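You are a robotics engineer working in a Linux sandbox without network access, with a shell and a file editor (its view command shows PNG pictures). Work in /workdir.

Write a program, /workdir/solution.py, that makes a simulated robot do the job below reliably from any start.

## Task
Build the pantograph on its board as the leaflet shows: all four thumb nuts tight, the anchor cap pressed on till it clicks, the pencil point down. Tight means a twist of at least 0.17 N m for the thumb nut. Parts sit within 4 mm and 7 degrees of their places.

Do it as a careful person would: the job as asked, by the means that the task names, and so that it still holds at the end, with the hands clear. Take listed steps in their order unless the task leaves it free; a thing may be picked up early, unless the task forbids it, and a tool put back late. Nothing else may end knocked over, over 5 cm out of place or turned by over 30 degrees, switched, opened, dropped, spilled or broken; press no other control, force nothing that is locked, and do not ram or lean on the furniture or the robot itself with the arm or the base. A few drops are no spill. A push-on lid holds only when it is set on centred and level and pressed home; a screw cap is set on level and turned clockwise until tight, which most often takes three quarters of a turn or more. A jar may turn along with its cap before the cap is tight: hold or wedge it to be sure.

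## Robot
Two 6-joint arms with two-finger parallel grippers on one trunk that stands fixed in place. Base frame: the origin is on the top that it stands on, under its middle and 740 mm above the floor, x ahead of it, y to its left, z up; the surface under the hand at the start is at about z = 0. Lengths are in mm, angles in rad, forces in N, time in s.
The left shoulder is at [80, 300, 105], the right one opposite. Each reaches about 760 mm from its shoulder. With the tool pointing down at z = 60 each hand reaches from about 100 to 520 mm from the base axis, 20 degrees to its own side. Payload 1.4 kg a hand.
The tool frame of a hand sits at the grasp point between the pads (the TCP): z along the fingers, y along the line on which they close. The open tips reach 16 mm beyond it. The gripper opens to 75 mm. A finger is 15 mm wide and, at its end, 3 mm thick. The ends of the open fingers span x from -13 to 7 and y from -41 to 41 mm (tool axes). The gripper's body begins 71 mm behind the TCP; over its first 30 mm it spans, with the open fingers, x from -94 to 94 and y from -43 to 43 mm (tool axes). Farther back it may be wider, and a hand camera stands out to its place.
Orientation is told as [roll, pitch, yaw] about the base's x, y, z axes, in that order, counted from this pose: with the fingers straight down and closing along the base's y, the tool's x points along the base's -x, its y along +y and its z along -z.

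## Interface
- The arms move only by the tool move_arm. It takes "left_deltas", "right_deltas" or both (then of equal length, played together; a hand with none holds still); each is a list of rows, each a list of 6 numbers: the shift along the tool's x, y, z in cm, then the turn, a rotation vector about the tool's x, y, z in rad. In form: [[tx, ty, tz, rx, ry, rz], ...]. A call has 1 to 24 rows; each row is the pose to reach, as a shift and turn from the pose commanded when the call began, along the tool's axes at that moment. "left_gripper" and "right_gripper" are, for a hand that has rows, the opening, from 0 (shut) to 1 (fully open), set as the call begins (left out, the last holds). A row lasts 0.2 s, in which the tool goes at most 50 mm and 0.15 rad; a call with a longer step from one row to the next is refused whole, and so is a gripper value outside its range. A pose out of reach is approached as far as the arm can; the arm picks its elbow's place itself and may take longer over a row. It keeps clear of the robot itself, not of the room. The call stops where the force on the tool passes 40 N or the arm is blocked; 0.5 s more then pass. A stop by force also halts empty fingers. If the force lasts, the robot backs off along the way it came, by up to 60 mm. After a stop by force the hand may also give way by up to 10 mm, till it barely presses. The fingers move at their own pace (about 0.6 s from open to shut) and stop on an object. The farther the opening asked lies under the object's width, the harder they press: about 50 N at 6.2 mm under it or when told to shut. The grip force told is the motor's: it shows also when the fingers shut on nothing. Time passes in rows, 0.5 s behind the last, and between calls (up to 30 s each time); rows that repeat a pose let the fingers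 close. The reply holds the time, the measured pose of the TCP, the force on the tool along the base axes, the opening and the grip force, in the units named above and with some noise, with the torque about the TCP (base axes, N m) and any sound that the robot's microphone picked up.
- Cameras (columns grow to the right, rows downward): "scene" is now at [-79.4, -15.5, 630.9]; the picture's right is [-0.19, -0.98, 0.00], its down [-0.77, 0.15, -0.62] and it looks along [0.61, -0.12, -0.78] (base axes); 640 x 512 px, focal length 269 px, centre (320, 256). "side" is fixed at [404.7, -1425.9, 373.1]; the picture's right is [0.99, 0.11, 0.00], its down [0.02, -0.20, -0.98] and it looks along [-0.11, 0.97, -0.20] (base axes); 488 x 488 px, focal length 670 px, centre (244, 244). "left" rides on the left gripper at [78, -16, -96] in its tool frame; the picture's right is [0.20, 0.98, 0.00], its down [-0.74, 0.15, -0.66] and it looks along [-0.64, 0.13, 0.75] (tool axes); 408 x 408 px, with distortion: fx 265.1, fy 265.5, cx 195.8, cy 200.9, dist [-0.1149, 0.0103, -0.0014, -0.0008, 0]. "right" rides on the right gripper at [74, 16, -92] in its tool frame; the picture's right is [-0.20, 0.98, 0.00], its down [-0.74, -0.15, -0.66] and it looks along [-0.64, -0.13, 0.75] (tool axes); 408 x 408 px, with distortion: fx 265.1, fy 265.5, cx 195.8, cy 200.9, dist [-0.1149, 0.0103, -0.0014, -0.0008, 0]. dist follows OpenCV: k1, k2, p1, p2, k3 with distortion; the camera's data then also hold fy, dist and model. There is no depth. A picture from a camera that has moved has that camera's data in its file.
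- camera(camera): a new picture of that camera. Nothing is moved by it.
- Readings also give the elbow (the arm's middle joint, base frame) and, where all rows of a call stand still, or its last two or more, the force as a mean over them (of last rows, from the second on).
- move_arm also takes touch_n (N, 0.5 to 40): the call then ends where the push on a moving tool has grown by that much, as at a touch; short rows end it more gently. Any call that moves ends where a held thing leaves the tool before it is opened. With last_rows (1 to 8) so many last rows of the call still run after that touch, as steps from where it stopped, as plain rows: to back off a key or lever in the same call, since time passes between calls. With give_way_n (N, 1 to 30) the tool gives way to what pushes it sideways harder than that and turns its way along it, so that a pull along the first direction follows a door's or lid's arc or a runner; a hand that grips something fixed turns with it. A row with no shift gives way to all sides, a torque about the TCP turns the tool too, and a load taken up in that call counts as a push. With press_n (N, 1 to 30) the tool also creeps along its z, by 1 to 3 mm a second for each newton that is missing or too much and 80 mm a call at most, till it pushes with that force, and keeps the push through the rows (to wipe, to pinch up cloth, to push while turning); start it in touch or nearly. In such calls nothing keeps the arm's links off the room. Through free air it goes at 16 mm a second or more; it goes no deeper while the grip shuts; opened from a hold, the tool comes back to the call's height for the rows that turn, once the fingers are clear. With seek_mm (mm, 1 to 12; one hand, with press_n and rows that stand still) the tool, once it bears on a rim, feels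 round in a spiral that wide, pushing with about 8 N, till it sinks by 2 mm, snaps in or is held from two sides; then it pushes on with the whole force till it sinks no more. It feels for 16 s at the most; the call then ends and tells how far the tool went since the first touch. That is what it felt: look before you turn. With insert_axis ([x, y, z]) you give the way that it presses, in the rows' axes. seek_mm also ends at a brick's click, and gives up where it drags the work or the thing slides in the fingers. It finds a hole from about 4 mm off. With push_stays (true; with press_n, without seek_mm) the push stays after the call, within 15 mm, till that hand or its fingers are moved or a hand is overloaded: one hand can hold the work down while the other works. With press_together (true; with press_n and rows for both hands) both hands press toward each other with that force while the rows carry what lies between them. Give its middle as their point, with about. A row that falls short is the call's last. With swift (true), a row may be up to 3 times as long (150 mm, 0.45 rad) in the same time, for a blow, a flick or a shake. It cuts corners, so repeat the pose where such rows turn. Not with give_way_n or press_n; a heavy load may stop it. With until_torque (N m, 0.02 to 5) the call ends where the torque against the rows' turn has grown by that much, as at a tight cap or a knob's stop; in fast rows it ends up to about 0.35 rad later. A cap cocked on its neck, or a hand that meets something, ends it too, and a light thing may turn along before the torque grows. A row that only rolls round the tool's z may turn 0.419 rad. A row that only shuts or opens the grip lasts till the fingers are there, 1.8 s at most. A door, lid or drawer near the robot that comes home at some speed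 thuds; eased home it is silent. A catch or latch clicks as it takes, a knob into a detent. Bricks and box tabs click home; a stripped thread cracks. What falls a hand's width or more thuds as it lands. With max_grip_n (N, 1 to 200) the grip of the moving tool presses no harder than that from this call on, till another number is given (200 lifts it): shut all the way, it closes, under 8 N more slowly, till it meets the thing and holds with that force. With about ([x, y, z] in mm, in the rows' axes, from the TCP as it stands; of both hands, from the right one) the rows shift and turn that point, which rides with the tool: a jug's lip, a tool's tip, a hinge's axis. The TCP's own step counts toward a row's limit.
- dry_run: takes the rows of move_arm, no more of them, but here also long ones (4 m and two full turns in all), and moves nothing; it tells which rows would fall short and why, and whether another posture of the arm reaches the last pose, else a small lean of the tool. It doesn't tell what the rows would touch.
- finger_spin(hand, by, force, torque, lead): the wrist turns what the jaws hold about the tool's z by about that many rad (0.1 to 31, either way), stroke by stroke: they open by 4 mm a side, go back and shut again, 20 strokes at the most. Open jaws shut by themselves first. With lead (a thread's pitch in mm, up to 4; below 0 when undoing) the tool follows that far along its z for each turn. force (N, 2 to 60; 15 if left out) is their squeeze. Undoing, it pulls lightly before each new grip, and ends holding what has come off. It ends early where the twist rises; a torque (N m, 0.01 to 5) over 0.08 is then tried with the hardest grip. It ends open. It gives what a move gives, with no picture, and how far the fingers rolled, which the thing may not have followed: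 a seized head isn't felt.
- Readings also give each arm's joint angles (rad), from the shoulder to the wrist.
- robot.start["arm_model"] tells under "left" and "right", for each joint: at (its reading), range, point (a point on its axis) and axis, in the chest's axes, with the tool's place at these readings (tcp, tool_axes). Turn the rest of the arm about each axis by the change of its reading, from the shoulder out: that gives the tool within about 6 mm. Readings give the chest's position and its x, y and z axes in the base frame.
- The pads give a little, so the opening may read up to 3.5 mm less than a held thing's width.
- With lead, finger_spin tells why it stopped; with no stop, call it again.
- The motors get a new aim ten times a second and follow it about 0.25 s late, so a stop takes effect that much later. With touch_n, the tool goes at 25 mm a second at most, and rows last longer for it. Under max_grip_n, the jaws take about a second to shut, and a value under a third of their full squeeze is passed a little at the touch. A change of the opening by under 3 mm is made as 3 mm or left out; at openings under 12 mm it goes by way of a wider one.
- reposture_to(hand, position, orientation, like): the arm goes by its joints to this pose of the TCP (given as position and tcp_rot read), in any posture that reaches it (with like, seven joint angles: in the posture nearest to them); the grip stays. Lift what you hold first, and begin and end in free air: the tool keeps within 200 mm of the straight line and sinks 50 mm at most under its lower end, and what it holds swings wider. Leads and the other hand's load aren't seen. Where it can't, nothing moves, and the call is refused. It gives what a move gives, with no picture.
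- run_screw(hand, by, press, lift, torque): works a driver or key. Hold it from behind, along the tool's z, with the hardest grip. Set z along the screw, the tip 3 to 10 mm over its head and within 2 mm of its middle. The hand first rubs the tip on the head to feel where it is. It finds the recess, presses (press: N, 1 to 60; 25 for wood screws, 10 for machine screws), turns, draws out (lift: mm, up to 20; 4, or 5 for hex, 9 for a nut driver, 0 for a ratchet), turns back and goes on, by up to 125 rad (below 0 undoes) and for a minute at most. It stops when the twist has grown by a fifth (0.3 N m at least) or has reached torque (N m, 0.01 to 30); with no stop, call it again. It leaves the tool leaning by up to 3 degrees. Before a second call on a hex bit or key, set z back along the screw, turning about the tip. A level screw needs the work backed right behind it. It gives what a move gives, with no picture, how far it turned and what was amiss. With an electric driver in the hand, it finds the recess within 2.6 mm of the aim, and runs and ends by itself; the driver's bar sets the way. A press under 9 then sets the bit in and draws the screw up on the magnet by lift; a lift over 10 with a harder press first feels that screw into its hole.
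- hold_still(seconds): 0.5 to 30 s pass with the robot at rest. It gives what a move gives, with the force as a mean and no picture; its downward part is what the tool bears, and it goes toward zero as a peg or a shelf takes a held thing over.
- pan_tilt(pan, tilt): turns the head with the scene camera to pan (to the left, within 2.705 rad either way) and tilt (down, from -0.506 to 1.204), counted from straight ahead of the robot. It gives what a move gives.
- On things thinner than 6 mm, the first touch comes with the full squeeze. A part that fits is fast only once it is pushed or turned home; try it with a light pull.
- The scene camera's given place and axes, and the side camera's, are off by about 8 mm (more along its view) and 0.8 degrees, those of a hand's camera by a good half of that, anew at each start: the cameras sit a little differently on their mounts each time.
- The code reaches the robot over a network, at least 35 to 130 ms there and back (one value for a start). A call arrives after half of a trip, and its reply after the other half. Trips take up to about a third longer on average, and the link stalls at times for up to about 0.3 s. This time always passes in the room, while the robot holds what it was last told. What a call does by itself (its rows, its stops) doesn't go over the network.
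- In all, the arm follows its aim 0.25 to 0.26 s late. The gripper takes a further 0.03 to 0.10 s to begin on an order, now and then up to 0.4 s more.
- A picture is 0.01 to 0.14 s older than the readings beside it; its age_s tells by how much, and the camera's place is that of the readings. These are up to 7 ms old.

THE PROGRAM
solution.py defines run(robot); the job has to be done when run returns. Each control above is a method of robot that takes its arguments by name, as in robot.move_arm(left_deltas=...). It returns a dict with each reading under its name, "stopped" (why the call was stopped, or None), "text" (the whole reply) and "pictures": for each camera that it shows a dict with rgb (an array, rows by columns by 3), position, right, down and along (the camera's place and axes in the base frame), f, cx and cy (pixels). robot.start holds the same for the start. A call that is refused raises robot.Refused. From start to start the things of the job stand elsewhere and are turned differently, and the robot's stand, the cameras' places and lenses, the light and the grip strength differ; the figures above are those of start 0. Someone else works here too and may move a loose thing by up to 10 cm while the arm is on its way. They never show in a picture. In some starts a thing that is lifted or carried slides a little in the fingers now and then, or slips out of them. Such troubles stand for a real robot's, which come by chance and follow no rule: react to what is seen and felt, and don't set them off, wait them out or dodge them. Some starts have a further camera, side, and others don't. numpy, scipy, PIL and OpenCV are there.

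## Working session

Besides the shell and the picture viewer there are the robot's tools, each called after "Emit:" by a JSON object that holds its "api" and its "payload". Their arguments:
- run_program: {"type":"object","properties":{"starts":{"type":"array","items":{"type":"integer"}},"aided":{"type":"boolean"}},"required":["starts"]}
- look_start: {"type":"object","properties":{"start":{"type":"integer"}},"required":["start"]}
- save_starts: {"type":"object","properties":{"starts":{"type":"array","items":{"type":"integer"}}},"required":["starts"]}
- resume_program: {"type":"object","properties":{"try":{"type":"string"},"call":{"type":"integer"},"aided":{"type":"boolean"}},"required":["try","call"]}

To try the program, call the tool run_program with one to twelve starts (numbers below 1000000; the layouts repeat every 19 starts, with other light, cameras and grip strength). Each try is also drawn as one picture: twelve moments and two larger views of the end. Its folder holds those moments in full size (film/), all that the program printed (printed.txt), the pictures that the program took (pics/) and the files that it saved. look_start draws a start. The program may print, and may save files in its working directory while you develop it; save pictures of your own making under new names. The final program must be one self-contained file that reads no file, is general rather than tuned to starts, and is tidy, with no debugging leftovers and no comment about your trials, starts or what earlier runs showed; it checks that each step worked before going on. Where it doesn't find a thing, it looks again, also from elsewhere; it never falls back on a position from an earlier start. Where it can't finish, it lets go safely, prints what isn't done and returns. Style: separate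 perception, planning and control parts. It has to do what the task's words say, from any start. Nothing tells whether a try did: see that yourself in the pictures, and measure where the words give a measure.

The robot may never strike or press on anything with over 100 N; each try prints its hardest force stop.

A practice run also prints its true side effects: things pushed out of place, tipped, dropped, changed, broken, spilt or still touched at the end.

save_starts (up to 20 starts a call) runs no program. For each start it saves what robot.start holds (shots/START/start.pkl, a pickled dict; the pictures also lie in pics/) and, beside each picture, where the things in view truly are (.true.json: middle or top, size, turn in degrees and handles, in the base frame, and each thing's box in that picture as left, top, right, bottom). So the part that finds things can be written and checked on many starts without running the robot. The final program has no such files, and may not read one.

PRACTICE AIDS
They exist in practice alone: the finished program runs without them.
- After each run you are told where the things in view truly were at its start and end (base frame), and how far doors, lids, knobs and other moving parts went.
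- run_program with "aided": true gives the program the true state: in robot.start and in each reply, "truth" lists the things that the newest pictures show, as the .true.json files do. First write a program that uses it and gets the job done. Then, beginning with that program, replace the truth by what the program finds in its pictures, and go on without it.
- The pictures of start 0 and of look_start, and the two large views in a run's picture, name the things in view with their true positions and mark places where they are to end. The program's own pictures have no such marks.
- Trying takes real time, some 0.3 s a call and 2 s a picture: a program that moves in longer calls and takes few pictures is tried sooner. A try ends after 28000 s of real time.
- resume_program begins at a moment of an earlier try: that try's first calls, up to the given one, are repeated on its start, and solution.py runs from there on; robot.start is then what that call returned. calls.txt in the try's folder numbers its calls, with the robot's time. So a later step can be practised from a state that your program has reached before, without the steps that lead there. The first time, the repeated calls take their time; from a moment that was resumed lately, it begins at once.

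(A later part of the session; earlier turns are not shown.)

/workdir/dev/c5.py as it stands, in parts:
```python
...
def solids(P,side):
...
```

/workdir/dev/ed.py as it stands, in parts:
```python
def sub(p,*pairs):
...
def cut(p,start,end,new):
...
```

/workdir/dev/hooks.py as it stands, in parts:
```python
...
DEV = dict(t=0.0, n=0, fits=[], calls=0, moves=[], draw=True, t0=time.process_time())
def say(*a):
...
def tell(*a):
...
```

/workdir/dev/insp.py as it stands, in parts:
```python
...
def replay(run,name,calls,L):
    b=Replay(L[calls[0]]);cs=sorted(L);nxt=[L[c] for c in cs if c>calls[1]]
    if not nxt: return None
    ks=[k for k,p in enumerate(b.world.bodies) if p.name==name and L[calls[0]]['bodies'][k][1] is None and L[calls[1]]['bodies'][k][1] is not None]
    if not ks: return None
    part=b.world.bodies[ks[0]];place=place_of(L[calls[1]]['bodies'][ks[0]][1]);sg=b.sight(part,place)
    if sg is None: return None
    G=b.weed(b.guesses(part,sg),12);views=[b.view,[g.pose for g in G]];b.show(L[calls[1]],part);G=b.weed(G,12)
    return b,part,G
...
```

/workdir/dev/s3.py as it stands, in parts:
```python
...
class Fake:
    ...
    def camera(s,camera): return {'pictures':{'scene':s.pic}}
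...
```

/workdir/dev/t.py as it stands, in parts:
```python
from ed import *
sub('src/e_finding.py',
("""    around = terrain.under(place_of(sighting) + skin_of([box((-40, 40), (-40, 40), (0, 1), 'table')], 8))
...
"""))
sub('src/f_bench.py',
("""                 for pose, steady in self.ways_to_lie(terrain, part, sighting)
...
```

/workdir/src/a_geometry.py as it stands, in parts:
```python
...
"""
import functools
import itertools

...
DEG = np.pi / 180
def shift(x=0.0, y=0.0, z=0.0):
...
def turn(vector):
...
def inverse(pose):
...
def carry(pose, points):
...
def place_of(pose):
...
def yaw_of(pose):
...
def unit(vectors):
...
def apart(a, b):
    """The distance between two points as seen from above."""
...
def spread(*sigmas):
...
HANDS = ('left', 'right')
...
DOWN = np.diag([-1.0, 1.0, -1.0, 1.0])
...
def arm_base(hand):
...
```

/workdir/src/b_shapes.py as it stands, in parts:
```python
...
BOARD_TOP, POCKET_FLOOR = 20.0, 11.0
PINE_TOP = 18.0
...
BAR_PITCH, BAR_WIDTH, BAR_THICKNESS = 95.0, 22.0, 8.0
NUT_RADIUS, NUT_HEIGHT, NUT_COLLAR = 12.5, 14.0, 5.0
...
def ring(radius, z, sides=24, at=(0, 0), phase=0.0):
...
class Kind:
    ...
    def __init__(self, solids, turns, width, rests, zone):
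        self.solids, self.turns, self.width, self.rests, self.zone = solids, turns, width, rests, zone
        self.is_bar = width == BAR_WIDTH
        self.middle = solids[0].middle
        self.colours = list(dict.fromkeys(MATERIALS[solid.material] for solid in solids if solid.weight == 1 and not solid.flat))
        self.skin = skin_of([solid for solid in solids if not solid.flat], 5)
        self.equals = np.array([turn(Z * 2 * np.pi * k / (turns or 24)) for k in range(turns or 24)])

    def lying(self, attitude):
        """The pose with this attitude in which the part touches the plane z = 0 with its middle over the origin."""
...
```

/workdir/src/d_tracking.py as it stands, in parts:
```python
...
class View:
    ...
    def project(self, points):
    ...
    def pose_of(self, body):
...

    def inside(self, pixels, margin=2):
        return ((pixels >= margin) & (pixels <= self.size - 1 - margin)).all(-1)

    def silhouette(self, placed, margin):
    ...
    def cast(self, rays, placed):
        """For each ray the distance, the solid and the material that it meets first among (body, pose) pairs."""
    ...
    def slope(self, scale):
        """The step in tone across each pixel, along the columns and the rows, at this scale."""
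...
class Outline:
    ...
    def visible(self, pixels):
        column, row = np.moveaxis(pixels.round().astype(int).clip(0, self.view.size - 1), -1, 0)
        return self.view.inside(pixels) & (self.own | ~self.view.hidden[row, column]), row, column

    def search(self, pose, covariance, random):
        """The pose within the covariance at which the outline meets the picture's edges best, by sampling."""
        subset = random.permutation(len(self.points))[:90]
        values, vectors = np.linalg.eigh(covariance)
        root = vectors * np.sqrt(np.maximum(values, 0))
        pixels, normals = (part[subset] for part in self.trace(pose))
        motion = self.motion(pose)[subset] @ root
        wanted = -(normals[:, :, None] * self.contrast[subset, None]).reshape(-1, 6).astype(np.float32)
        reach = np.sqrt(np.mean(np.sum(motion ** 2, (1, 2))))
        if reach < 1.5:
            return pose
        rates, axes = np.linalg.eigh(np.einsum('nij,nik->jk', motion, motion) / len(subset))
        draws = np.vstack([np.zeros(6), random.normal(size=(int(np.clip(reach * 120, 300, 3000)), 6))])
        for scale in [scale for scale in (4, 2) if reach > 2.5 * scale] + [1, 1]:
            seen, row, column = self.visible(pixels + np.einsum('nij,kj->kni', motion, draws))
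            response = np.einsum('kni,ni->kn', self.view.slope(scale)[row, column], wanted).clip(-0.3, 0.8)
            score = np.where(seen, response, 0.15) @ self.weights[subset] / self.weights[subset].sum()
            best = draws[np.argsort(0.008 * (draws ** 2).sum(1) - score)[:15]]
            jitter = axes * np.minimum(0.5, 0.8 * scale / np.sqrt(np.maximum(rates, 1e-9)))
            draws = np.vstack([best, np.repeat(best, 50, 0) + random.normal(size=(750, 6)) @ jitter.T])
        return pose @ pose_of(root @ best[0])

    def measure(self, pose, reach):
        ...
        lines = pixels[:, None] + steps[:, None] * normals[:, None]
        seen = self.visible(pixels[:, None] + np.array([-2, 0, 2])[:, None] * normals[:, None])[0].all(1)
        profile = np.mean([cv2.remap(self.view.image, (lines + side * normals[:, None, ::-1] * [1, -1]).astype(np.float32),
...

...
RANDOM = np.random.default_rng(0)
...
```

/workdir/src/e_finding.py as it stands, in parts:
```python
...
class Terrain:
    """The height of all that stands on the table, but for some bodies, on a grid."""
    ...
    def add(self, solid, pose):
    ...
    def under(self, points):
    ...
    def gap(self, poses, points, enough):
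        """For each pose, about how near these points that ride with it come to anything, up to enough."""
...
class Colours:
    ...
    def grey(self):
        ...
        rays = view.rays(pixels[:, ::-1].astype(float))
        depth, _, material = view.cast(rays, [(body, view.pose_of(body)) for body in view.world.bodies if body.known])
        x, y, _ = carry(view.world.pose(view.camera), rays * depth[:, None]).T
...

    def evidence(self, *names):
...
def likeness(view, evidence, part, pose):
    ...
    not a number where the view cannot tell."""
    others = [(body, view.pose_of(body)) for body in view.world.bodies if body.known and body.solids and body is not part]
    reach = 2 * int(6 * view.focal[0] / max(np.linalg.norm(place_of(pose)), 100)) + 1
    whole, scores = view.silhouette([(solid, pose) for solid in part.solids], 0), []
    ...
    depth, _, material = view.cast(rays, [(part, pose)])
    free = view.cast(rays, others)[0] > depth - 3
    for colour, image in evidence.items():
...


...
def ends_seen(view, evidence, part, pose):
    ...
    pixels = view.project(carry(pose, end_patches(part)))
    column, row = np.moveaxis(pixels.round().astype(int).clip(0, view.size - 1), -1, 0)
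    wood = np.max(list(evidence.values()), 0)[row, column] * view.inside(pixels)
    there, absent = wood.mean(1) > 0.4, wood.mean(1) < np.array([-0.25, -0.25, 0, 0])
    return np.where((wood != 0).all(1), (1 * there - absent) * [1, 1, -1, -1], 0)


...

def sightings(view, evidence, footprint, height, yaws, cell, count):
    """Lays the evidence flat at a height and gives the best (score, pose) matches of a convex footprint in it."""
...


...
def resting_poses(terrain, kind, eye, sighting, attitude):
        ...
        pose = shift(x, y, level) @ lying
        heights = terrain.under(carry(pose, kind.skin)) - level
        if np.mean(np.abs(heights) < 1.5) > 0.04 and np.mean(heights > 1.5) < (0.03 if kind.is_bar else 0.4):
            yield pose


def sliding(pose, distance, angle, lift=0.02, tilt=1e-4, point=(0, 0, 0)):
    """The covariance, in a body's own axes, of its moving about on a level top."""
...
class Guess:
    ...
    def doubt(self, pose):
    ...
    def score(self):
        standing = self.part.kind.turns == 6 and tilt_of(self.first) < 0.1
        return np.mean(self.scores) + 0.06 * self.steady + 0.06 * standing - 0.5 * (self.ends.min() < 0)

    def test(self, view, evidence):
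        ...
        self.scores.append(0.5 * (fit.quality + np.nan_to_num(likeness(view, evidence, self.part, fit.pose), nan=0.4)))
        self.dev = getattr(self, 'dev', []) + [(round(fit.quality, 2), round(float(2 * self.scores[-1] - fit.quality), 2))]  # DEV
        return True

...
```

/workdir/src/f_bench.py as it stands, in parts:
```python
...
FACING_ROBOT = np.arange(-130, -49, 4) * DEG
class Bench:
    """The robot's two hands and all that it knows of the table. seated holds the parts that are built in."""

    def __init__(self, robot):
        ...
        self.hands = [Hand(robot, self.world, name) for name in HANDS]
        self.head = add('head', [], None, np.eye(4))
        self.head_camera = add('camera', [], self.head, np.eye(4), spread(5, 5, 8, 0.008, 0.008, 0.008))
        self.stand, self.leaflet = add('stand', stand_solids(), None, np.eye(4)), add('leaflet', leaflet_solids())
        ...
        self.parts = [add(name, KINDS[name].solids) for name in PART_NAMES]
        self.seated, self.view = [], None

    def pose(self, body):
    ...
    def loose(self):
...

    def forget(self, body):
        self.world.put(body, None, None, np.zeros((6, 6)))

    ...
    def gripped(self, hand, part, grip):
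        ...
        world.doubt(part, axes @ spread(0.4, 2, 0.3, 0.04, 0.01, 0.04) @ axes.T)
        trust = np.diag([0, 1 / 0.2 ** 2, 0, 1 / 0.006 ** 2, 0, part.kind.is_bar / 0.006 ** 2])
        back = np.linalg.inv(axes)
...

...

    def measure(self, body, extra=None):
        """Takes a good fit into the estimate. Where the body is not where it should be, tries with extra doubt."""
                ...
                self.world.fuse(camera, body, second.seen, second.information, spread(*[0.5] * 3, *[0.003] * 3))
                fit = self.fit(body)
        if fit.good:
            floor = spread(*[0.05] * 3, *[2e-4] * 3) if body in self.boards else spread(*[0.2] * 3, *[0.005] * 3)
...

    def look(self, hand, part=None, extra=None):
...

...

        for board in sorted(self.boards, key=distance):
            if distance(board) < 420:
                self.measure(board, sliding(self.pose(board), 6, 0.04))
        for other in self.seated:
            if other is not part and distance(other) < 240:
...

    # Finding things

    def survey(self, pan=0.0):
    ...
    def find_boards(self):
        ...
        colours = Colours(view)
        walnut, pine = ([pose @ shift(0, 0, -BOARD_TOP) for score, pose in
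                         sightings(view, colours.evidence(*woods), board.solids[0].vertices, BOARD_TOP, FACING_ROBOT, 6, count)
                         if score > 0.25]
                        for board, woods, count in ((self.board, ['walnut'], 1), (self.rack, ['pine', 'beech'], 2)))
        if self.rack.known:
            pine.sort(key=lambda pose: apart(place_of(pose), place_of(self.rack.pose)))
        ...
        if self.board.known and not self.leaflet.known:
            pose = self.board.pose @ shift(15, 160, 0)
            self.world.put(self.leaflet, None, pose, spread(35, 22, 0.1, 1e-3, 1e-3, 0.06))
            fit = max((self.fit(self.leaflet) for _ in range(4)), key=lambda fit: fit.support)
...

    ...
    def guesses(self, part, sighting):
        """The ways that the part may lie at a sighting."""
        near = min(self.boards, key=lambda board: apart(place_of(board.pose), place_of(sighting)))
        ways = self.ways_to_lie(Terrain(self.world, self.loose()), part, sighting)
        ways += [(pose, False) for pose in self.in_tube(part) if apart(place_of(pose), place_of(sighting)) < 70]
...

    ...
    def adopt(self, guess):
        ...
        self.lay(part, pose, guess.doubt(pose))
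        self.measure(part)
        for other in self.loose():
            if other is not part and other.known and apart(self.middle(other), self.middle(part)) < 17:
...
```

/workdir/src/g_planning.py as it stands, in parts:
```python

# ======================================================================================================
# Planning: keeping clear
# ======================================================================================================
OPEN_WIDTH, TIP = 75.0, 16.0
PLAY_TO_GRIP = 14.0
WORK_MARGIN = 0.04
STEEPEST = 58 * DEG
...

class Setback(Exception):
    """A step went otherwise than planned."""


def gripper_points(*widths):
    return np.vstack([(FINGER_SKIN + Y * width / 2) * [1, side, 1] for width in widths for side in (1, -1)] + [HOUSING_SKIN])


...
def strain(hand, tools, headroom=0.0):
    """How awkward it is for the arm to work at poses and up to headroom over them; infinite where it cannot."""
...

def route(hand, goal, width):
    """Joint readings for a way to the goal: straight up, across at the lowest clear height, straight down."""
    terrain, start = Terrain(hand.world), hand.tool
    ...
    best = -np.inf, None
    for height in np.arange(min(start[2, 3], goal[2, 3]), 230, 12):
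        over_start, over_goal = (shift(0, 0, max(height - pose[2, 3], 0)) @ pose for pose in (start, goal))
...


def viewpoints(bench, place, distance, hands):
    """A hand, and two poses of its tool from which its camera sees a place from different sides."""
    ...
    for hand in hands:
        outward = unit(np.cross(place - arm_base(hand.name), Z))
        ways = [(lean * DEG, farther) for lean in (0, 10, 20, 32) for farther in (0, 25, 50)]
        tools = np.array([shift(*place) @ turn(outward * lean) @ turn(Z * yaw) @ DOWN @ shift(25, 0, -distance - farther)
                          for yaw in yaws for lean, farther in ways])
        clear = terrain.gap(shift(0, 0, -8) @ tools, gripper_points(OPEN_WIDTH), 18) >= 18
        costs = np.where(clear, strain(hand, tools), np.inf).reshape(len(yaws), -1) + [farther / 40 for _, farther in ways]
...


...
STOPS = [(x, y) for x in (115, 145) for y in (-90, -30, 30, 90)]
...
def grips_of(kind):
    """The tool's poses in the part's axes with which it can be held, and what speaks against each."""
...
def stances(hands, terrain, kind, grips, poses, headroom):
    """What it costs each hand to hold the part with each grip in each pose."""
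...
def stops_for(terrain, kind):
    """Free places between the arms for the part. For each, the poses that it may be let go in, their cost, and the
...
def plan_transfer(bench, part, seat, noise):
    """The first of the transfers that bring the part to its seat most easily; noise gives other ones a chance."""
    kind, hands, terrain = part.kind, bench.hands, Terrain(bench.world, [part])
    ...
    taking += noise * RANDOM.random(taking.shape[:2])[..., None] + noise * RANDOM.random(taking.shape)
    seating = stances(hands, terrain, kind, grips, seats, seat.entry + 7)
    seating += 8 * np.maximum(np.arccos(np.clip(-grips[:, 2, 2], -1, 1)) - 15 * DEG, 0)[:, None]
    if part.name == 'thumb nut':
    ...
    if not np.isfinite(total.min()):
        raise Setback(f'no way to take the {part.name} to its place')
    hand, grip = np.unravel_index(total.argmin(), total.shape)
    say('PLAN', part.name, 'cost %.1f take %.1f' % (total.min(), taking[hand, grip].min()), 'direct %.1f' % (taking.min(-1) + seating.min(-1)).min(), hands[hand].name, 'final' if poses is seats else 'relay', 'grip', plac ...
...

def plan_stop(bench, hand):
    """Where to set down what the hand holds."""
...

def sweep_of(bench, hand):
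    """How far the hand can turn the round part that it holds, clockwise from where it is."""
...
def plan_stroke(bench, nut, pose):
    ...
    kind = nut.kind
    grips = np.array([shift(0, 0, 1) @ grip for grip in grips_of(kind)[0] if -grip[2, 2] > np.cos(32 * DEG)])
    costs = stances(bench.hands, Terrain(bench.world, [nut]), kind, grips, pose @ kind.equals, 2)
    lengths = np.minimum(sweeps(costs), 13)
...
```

View /workdir/tmp/s.png

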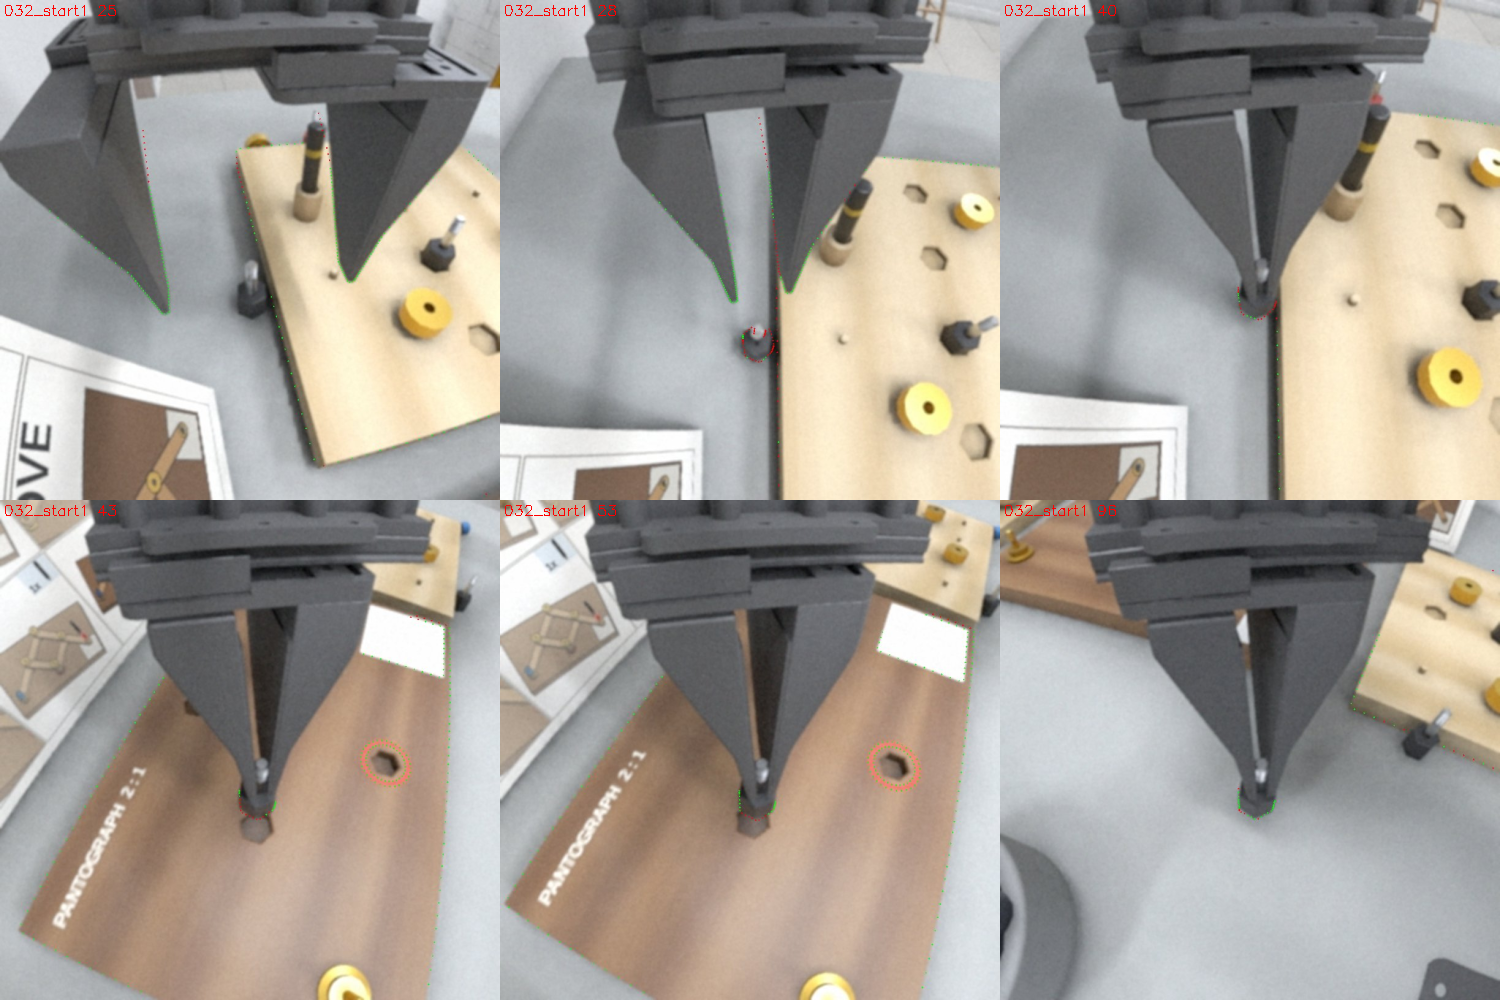

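```bash
cd /workdir/dev; for s in 0 3 5 12; do grep -B9 PROBE ../runs/032_start$s/log.txt | grep -E "twist|PROBE" | cut -c1-150 | sed "s/^/$s /"; done; cat q1.py
```

```text
0  877.3 c517 twist 25 of 195 0.035 True T [0.06, 0.0, -0.08] F [0.7, 1.2, 0.5] 22.0
0  879.7 c519 PROBE Tz 0.34 lag -43 turned -2.0
0 1321.8 c728 twist 22 of 195 0.035 True T [-0.02, -0.06, 0.0] F [1.3, 1.4, 0.5] 23.8
0 1324.2 c730 PROBE Tz 0.38 lag -48 turned -1.7
0 1815.8 c981 twist 14 of 195 0.035 True T [-0.07, 0.15, -0.05] F [0.4, -0.2, -0.1] 23.8
0 1818.2 c983 PROBE Tz 0.35 lag -42 turned -2.1
0 2200.6 c1178 twist 25 of 195 0.035 True T [-0.07, 0.11, 0.0] F [-0.8, 0.9, -0.5] 22.0
0 2203.0 c1180 PROBE Tz 0.3 lag -45 turned -1.8
3  863.1 c500 twist 18 of 195 0.035 True T [-0.14, -0.12, -0.12] F [0.2, 1.1, 1.2] 23.7
3  865.5 c502 PROBE Tz 0.37 lag -43 turned -1.9
3 1264.7 c708 twist 15 of 195 0.035 True T [-0.02, -0.09, -0.11] F [1.3, 0.4, 0.8] 22.2
3 1267.1 c710 PROBE Tz 0.34 lag -49 turned -1.7
3 1605.5 c893 twist 12 of 195 0.035 True T [0.0, -0.03, -0.07] F [-0.1, -0.5, 0.1] 23.7
3 1607.8 c895 PROBE Tz 0.39 lag -48 turned -1.7
3 2189.6 c1168 twist 19 of 195 0.035 True T [0.01, 0.04, -0.03] F [1.2, 0.1, 0.5] 23.4
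3 2191.9 c1170 PROBE Tz 0.35 lag -41 turned -1.9
5 1004.0 c577 twist 15 of 195 0.035 True T [-0.11, -0.12, 0.05] F [-0.2, 0.3, 0.8] 22.5
5 1006.5 c579 PROBE Tz 0.43 lag -53 turned -1.5
5 1451.1 c817 twist 28 of 195 0.035 True T [-0.05, -0.02, -0.11] F [-0.5, -0.2, -0.4] 22.3
5 1453.6 c819 PROBE Tz 0.32 lag -42 turned -2.2
5 1864.8 c1029 twist 33 of 195 0.035 True T [-0.03, 0.06, -0.08] F [1.5, -0.2, 0.6] 22.1
5 1867.3 c1031 PROBE Tz 0.39 lag -49 turned -1.7
5 2273.6 c1234 twist 7 of 195 0.035 True T [0.17, 0.13, -0.02] F [0.8, -0.8, 0.4] 23.2
5 2276.0 c1236 PROBE Tz 0.26 lag -43 turned -2.0
12  926.5 c562 twist 15 of 195 0.035 True T [0.01, 0.04, -0.01] F [0.8, 0.7, 0.9] 21.9
12  928.8 c564 PROBE Tz 0.39 lag -50 turned -1.7
12 1344.5 c796 twist 30 of 195 0.035 True T [0.0, -0.07, 0.03] F [0.6, 1.1, -0.4] 22.1
12 1346.9 c798 PROBE Tz 0.42 lag -57 turned -1.2
exec(open('lib.py').read())
say=lambda *a:None
b=load_state('/workdir/runs/032_start12/state'+sys.argv[1]+'.pkl')
b.board.solids=board_solids()
nut=[p for p in b.loose() if p.name=='thumb nut'][0];kind=nut.kind
for p in b.loose():
    if p is not nut: b.forget(p)
grips,against=grips_of(kind);print(len(grips))
def at_edge(side,u,tilt,inward):
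    n=turn(Z*side*np.pi/2);half=(120,110)[side%2]
    att=turn(Y*tilt*DEG*(1 if inward else -1));P=kind.lying(att);sk=carry(P,kind.skin)
    return b.pose(b.tray)@n@shift(half-sk[sk[:,2]<18,0].min()+.3,u,0)@P
for tx,ty,yaw in((340,-390,-94),(310,-290,-86),(380,-200,-100),(330,-160,-80)):
    b.tray.pose=shift(tx,ty,0)@turn(Z*yaw*DEG);b.board.pose=shift(340,ty+330,0)@turn(-Z*np.pi/2);b.rack.pose=shift(340,ty+660,0)@turn(-Z*np.pi/2)
    T=Terrain(b.world,[nut]);print('tray',tx,ty)
    for side in range(4):
        for u in(-90,0,90):
            o=[]
            for tilt,inw in((30,1),(53,1),(90,1),(90,0),(127,1)):
                P=at_edge(side,u,tilt,inw);c=stances(b.hands,T,kind,grips,P@kind.equals,12)+against[:,None]
                o.append('%5.1f/%5.1f'%(c.min(),c[:,against==0].min()))
            print('  ',side,place_of(P)[:2].round(),*o)
```

```bash
cd /workdir/dev; python - <<'E'
import cv2,numpy as np
ims=[]
for s in range(19):
    im=cv2.imread(f'/workdir/shots/{s}/pics/000_scene.png')[90:400,20:620];im=cv2.resize(im,(450,232),interpolation=cv2.INTER_AREA);cv2.putText(im,str(s),(3,15),0,.5,(0,0,255),1);ims.append(im)
ims.append(ims[0]*0)
cv2.imwrite('/workdir/tmp/s.png',np.vstack([np.hstack(ims[k:k+4]) for k in range(0,20,4)]))
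E
```

```text
(no output)
```

View /workdir/tmp/s.png

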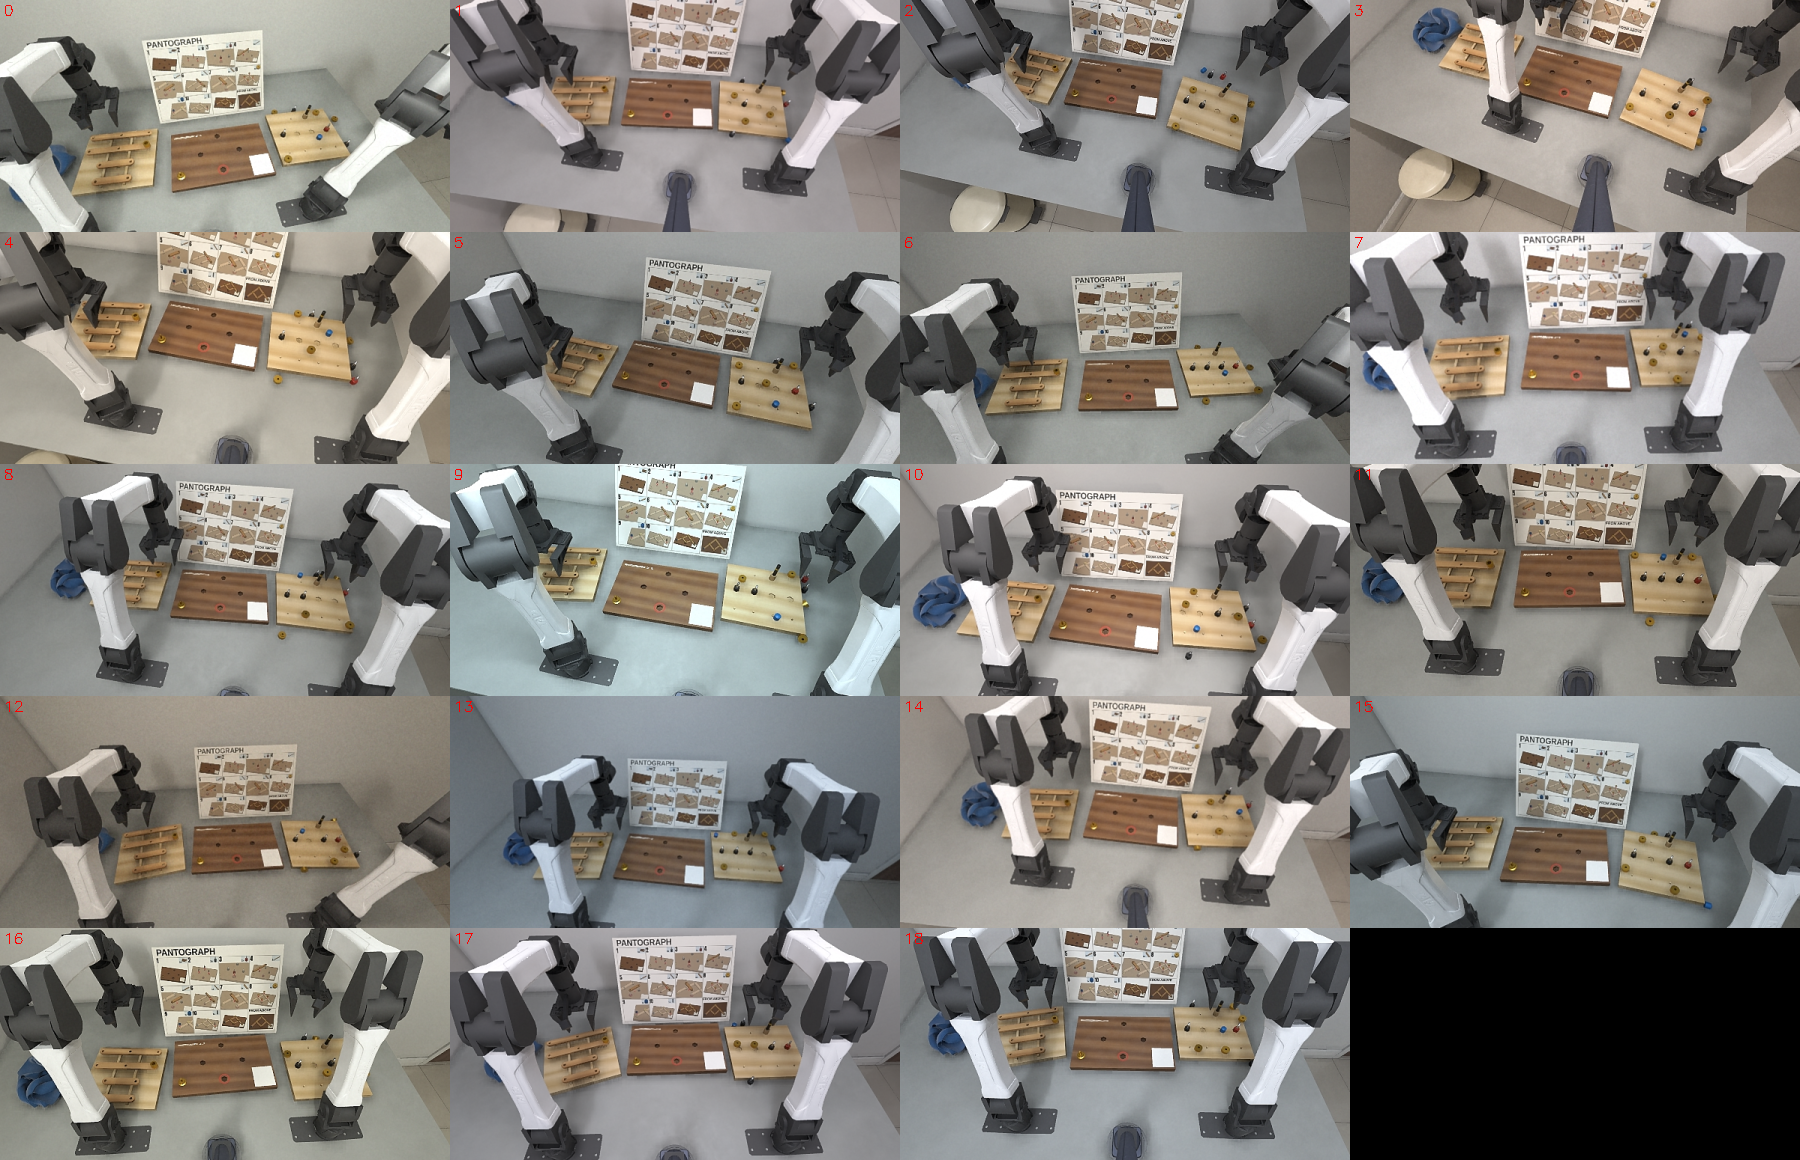

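```bash
cd /workdir; cp -r src old/src_ctx8
cd dev; cat > e1.py <<'E'
from ed import *
# ---- finding
sub('src/e_finding.py',
("""        heights = terrain.under(carry(pose, kind.skin)) - level
        if np.mean(np.abs(heights) < 1.5) > 0.04 and np.mean(heights > 1.5) < (0.03 if kind.is_bar else 0.4):
            yield pose
""","""        skin = carry(pose, kind.skin)
        heights = terrain.under(skin) - level
        borne, blocked = np.mean(np.abs(heights[skin[:, 2] < level + 1.5]) < 1.5), np.mean(heights > 1.5)
        if (borne > 0.04 and blocked < 0.03) if kind.is_bar else (borne > 0.3 and blocked < 0.45):
            yield pose
"""),
("""def sightings(view,""",'''def face_seen(view, nut, pose):
    """Tells a nut's faces apart: the flat one is evenly lit, the one with the collar is not. From -1 to 1 as the view
    disagrees or agrees with the pose; 0 if it cannot tell."""
    facing = unit(place_of(inverse(pose)) - nut.kind.middle)[2]
    points = np.vstack([ring(radius, NUT_HEIGHT if facing > 0 else NUT_COLLAR - 1.5) for radius in range(5, 10)])
    spots, others = carry(pose, points), view.placed(but=nut)
    pixels = view.project(spots)
    free = view.shows(pixels) & (view.cast(unit(spots), others)[0] > np.linalg.norm(spots, axis=1) - 1)
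    if abs(facing) < 0.5 or free.mean() < 0.95:
        return 0.0
    soft = cv2.GaussianBlur(view.tones[..., 0], (0, 0), 0.8)
    lightness = cv2.remap(soft, pixels[None].astype(np.float32), None, cv2.INTER_LINEAR)[0]
    smooth = np.c_[points[:, :2], np.ones(len(points)), np.hypot(*points[:, :2].T)]
    unevenness = np.std(lightness - smooth @ np.linalg.lstsq(smooth, lightness, rcond=None)[0])
    return -np.sign(facing) * np.clip(np.log(unevenness / 0.05 + 1e-3), -1, 1)


def sightings(view,'''),
("""    others = [(body, view.pose_of(body)) for body in view.world.bodies if body.known and body.solids and body is not part]
""",""),
("free = view.cast(rays, others)[0] > depth - 3","free = view.cast(rays, view.placed(but=part))[0] > depth - 3"),
("view.cast(rays, [(body, view.pose_of(body)) for body in view.world.bodies if body.known])","view.cast(rays, view.placed())"),
("""        return np.mean(self.scores) + 0.06 * self.steady + 0.06 * standing - 0.5 * (self.ends.min() < 0)
""","""        lifted = abs(carry(self.pose, self.part.kind.middle)[2] - carry(self.first, self.part.kind.middle)[2])
        return (np.mean(self.scores) + self.steady * (0.06 - 0.02 * np.clip(lifted - 1.5, 0, 5)) + 0.06 * standing
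                - 0.5 * (self.ends.min() < 0))
"""),
("""        self.dev = getattr""","""        if self.part.name == 'thumb nut':
            self.scores[-1] += 0.15 * min(face_seen(view, self.part, fit.pose), 0)
        self.dev = getattr"""))
sub('src/d_tracking.py',
("""    def inside(self, pixels, margin=2):
        return ((pixels >= margin) & (pixels <= self.size - 1 - margin)).all(-1)
""",'''    def placed(self, but=None):
        """The bodies that are known, each with its pose from the camera."""
        return [(body, self.pose_of(body)) for body in self.world.bodies if body.known and body.solids and body is not but]

    def inside(self, pixels, margin=2):
        return ((pixels >= margin) & (pixels <= self.size - 1 - margin)).all(-1)

    def index(self, pixels):
        """The rows and columns of pixels."""
        return tuple(np.moveaxis(pixels.round().astype(int).clip(0, self.size - 1), -1, 0)[::-1])

    def shows(self, pixels):
        return self.inside(pixels) & ~self.hidden[self.index(pixels)]
'''),
("""        column, row = np.moveaxis(pixels.round().astype(int).clip(0, self.view.size - 1), -1, 0)
        return self.view.inside(pixels) & (self.own | ~self.view.hidden[row, column]), row, column
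""","""        return self.view.inside(pixels) if self.own else self.view.shows(pixels)
"""),
("""            seen, row, column = self.visible(pixels + np.einsum('nij,kj->kni', motion, draws))
            response = np.einsum('kni,ni->kn', self.view.slope(scale)[row, column], wanted).clip(-0.3, 0.8)
            score = np.where(seen, response, 0.15)""","""            moved = pixels + np.einsum('nij,kj->kni', motion, draws)
            response = np.einsum('kni,ni->kn', self.view.slope(scale)[self.view.index(moved)], wanted).clip(-0.3, 0.8)
            score = np.where(self.visible(moved), response, 0.15)"""),
("normals[:, None])[0].all(1)","normals[:, None]).all(1)"))
sub('src/e_finding.py',
("""    column, row = np.moveaxis(pixels.round().astype(int).clip(0, view.size - 1), -1, 0)
    wood = np.max(list(evidence.values()), 0)[row, column] * view.inside(pixels)
""","""    wood = np.max(list(evidence.values()), 0)[view.index(pixels)] * view.inside(pixels)
"""))
# ---- bench
sub('src/f_bench.py',
('''seated holds the parts that are built in."""''','''seated holds the parts that are built in, and
    astray tells that a board is no longer where it is thought to be."""'''),
("""        self.head = add(""","""        for hand, other in zip(self.hands, self.hands[::-1]):
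            hand.other = other
        self.head = add("""),
("spread(5, 5, 8, 0.008, 0.008, 0.008)","spread(6, 6, 11, 0.01, 0.01, 0.01)"),
("self.seated, self.view = [], None","self.seated, self.astray, self.view = [], False, None"),
("""    def forget(self, body):""","""    def board_near(self, place):
        return min(self.boards, key=lambda board: apart(place_of(board.pose), place))

    def forget(self, body):"""),
("""        trust = np.diag([0, 1 / 0.2""","""        world.doubt(part, spread(0, 0, 0, 0, 0, 0.2 * part.kind.is_pivot))
        trust = np.diag([0, 1 / 0.2"""),
("""    def measure(self, body, extra=None):""","""    def measure(self, body, extra=None, least=0.0):"""),
("""                fit = self.fit(body)
        if fit.good:""","""                fit = self.fit(body)
        if fit.good and fit.quality > least:"""),
("""            if distance(board) < 420:
                self.measure(board, sliding(self.pose(board), 6, 0.04))
""","""            if distance(board) < 420:
                self.follow_board(board)
"""),
("""    # Finding things
""",'''    def follow_board(self, board):
        for distance, angle in ((6, 0.04), (20, 0.08)):
            fit = self.measure(board, sliding(self.pose(board), distance, angle))
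            if fit.expected < 50 or fit.quality > 0.25:
                return
        if not self.astray:
            self.astray = True
            raise Setback(f'the {board.name} is no longer where it was')

    # Finding things
'''),
("""        walnut, pine = ([pose @ shift(0, 0, -BOARD_TOP) for score, pose in
                         sightings(view, colours.evidence(*woods), board.solids[0].vertices, BOARD_TOP, FACING_ROBOT, 6, count)
                         if score > 0.25]
                        for board, woods, count in ((self.board, ['walnut'], 1), (self.rack, ['pine', 'beech'], 2)))
""","""
        def matches(board, woods, top, count):
            found = sightings(view, colours.evidence(*woods), board.solids[0].vertices, top, FACING_ROBOT, 6, count)
            return [pose @ shift(0, 0, -top) for score, pose in found if score > 0.25]

        walnut, pine = matches(self.board, ['walnut'], BOARD_TOP, 1), matches(self.rack, ['pine', 'beech'], PINE_TOP, 2)
"""),
("shift(15, 160, 0)","shift(25, 160, 0)"),("spread(35, 22, 0.1,","spread(40, 22, 0.1,"),
("""        near = min(self.boards, key=lambda board: apart(place_of(board.pose), place_of(sighting)))
""","""        near = self.board_near(place_of(sighting))
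"""),
("""        self.measure(part)
        for other in self.loose():""","""        self.measure(part, least=0.7)
        for other in self.loose():"""))
sub('src/b_shapes.py',("        self.is_bar = width == BAR_WIDTH\n","        self.is_bar, self.is_pivot = width == BAR_WIDTH, turns == 6\n"))
sub('src/e_finding.py',("self.part.kind.turns == 6 and","self.part.kind.is_pivot and"))
sub('src/a_geometry.py',("import functools\n","import contextlib\nimport functools\n"),
("""# ======================================================================================================
# Geometry""",'''
class Setback(Exception):
    """A step went otherwise than planned."""


# ======================================================================================================
# Geometry'''))
# ---- planning
sub('src/g_planning.py',
('''class Setback(Exception):
    """A step went otherwise than planned."""


''',''),
('''def route(hand, goal, width):
    """Joint readings for a way to the goal: straight up, across at the lowest clear height, straight down."""''',
'''def route(hand, goal, width, lowest):
    """Joint readings for a way to the goal: straight up, across at the lowest clear height, straight down."""'''),
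("np.arange(min(start[2, 3], goal[2, 3]), 230, 12)","np.arange(max(min(start[2, 3], goal[2, 3]), lowest), 230, 12)"),
('''def viewpoints(bench''','''def leaning_out(hand, place, lean):
    """The turn that points a tool at a place away from the arm's foot, which lets it reach farther."""
    return turn(unit(np.cross(place - arm_base(hand.name), Z)) * lean)


def viewpoints(bench'''),
("""        outward = unit(np.cross(place - arm_base(hand.name), Z))
""",""),
("""        tools = np.array([shift(*place) @ turn(outward * lean) @ turn(Z * yaw) @ DOWN @ shift(25, 0, -distance - farther)
                          for yaw in yaws for lean, farther in ways])
""","""        tools = np.array([shift(*place) @ leaning_out(hand, place, lean) @ turn(Z * yaw) @ DOWN
                          @ shift(25, 0, -distance - farther) for yaw in yaws for lean, farther in ways])
"""),
('''    """The first of the transfers that bring the part to its seat most easily; noise gives other ones a chance."""''',
'''    """The first of the transfers that bring the part to its seat most easily, or None if it cannot be taken as it
    lies; noise gives other ones a chance."""'''),
("""    seating = stances(hands, terrain, kind, grips, seats, seat.entry + 7)
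""","""    if not np.isfinite(taking).any():
        return None
    seating = stances(hands, terrain, kind, grips, seats, seat.entry + 7)
"""),
("""        raise Setback(f'no way to take the {part.name} to its place')
""","""        return None
"""))
cut('src/g_planning.py','def plan_stop(','def sweep_of(','''def plan_stop(bench, hand, anyhow):
    """Where to set down what the hand holds, or None. With anyhow, it need not stay as it is set down."""
    kind, terrain = hand.held.kind, Terrain(bench.world)
    ways = [(poses, costs) for poses, costs, _ in stops_for(terrain, kind)]
    if anyhow:
        attitude = shift(*-place_of(bench.pose(hand.held))) @ bench.pose(hand.held)
        ways += [(np.array([shift(*stop) @ kind.lying(turn(Z * yaw * DEG) @ attitude) for yaw in range(0, 360, 30)]), 50)
                 for stop in STOPS]
    stops = [(stances([hand], terrain, kind, inverse(hand.held.pose)[None], poses, 12)[0, 0] + costs, poses)
             for poses, costs in ways]
    costs, poses = min(stops, key=lambda stop: stop[0].min(), default=(np.array([np.inf]), None))
    return poses[costs.argmin()] if np.isfinite(costs.min()) else None


def plan_push(bench, part, noise):
    """For a part that cannot be taken where it lies: a hand, its tool's pose behind the part, and the way along which
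    the straight edges of its half-open fingers shove the part to a freer place."""
    terrain, middle = Terrain(bench.world, [part]), bench.middle(part)
    skin, lengths = carry(bench.pose(part), part.kind.skin), np.arange(0, 161, 10)
    level, points, best = max(skin[:, 2].min(), 0), gripper_points(PUSHING_WIDTH), (np.inf,)
    for yaw in yaw_of(bench.board_near(middle).pose) + np.arange(24) * 15 * DEG:
        ways = np.outer(lengths, turn(Z * yaw)[:3, 0])
        ends = middle + ways
        sunk = np.mean(terrain.under(skin + ways[:, None]) > skin[:, 2] + 2.5, 1)
        free = (sunk < sunk[0] + 0.04) & (ends[:, 0] > 100) & (abs(ends[:, 1]) < max(abs(middle[1]) + 10, 380))
        reach = np.min([apart(ends, arm_base(name)) for name in HANDS], 0)
        crowded = np.mean(terrain.under(ends[:, None] + np.vstack([ring(18, 0), ring(30, 0)])) > level + 4, 1)
        merit = (np.where(lengths < 30, np.inf, lengths / 60) + 8 * crowded + noise * RANDOM.random()
                 + 0.2 * np.maximum(np.abs(reach - 295) - 85, 0))
        behind = ((skin - middle) @ turn(Z * yaw)[:3, 0]).min() - 11
        for hand, lean, aside in itertools.product(bench.hands, (0, 12 * DEG, 24 * DEG), (0, 2.5, -2.5, 5, -5)):
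            x, y, _ = carry(shift(*middle) @ turn(Z * yaw), (behind, aside, 0))
            start = shift(x, y, level + 6) @ leaning_out(hand, middle, lean) @ turn(Z * (yaw + np.pi)) @ DOWN @ shift(0, 0, -TIP)
            tools = np.array([shift(*way) @ start for way in ways])
            costs = np.where(free, strain(hand, tools, 10), np.inf)
            if np.isfinite(costs[:4]).all():
                gaps = terrain.gap(tools, points, 4.5)
                costs = np.maximum.accumulate(np.where(gaps > 1, costs - 0.5 * gaps, np.inf)) + merit + 0.5 * abs(aside)
                best = min(best, (costs.min(), hand, start, ways[costs.argmin()]), key=lambda plan: plan[0])
    if not np.isfinite(best[0]):
        raise Setback(f'the {part.name} can be neither taken nor moved')
    say('PUSH', part.name, 'cost %.1f' % best[0], best[1].name, 'from', middle, 'tool', place_of(best[2]), 'by', best[3])  # DEV
    return best[1:]


''')
sub('src/g_planning.py',("PLAY_TO_GRIP = 14.0\n","PLAY_TO_GRIP, PUSHING_WIDTH = 14.0, 12.0\n"),
("shift(0, 0, 1) @ grip for grip in grips_of(kind)[0] if -grip[2, 2] > np.cos(32 * DEG)])","shift(0, 0, 2.5) @ grip for grip, against in zip(*grips_of(kind))\n                      if -grip[2, 2] > np.cos(32 * DEG) and not against])"),
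("pose @ kind.equals, 2)","pose @ kind.equals, 5)"))
E
python e1.py
```

```text
(no output)
```

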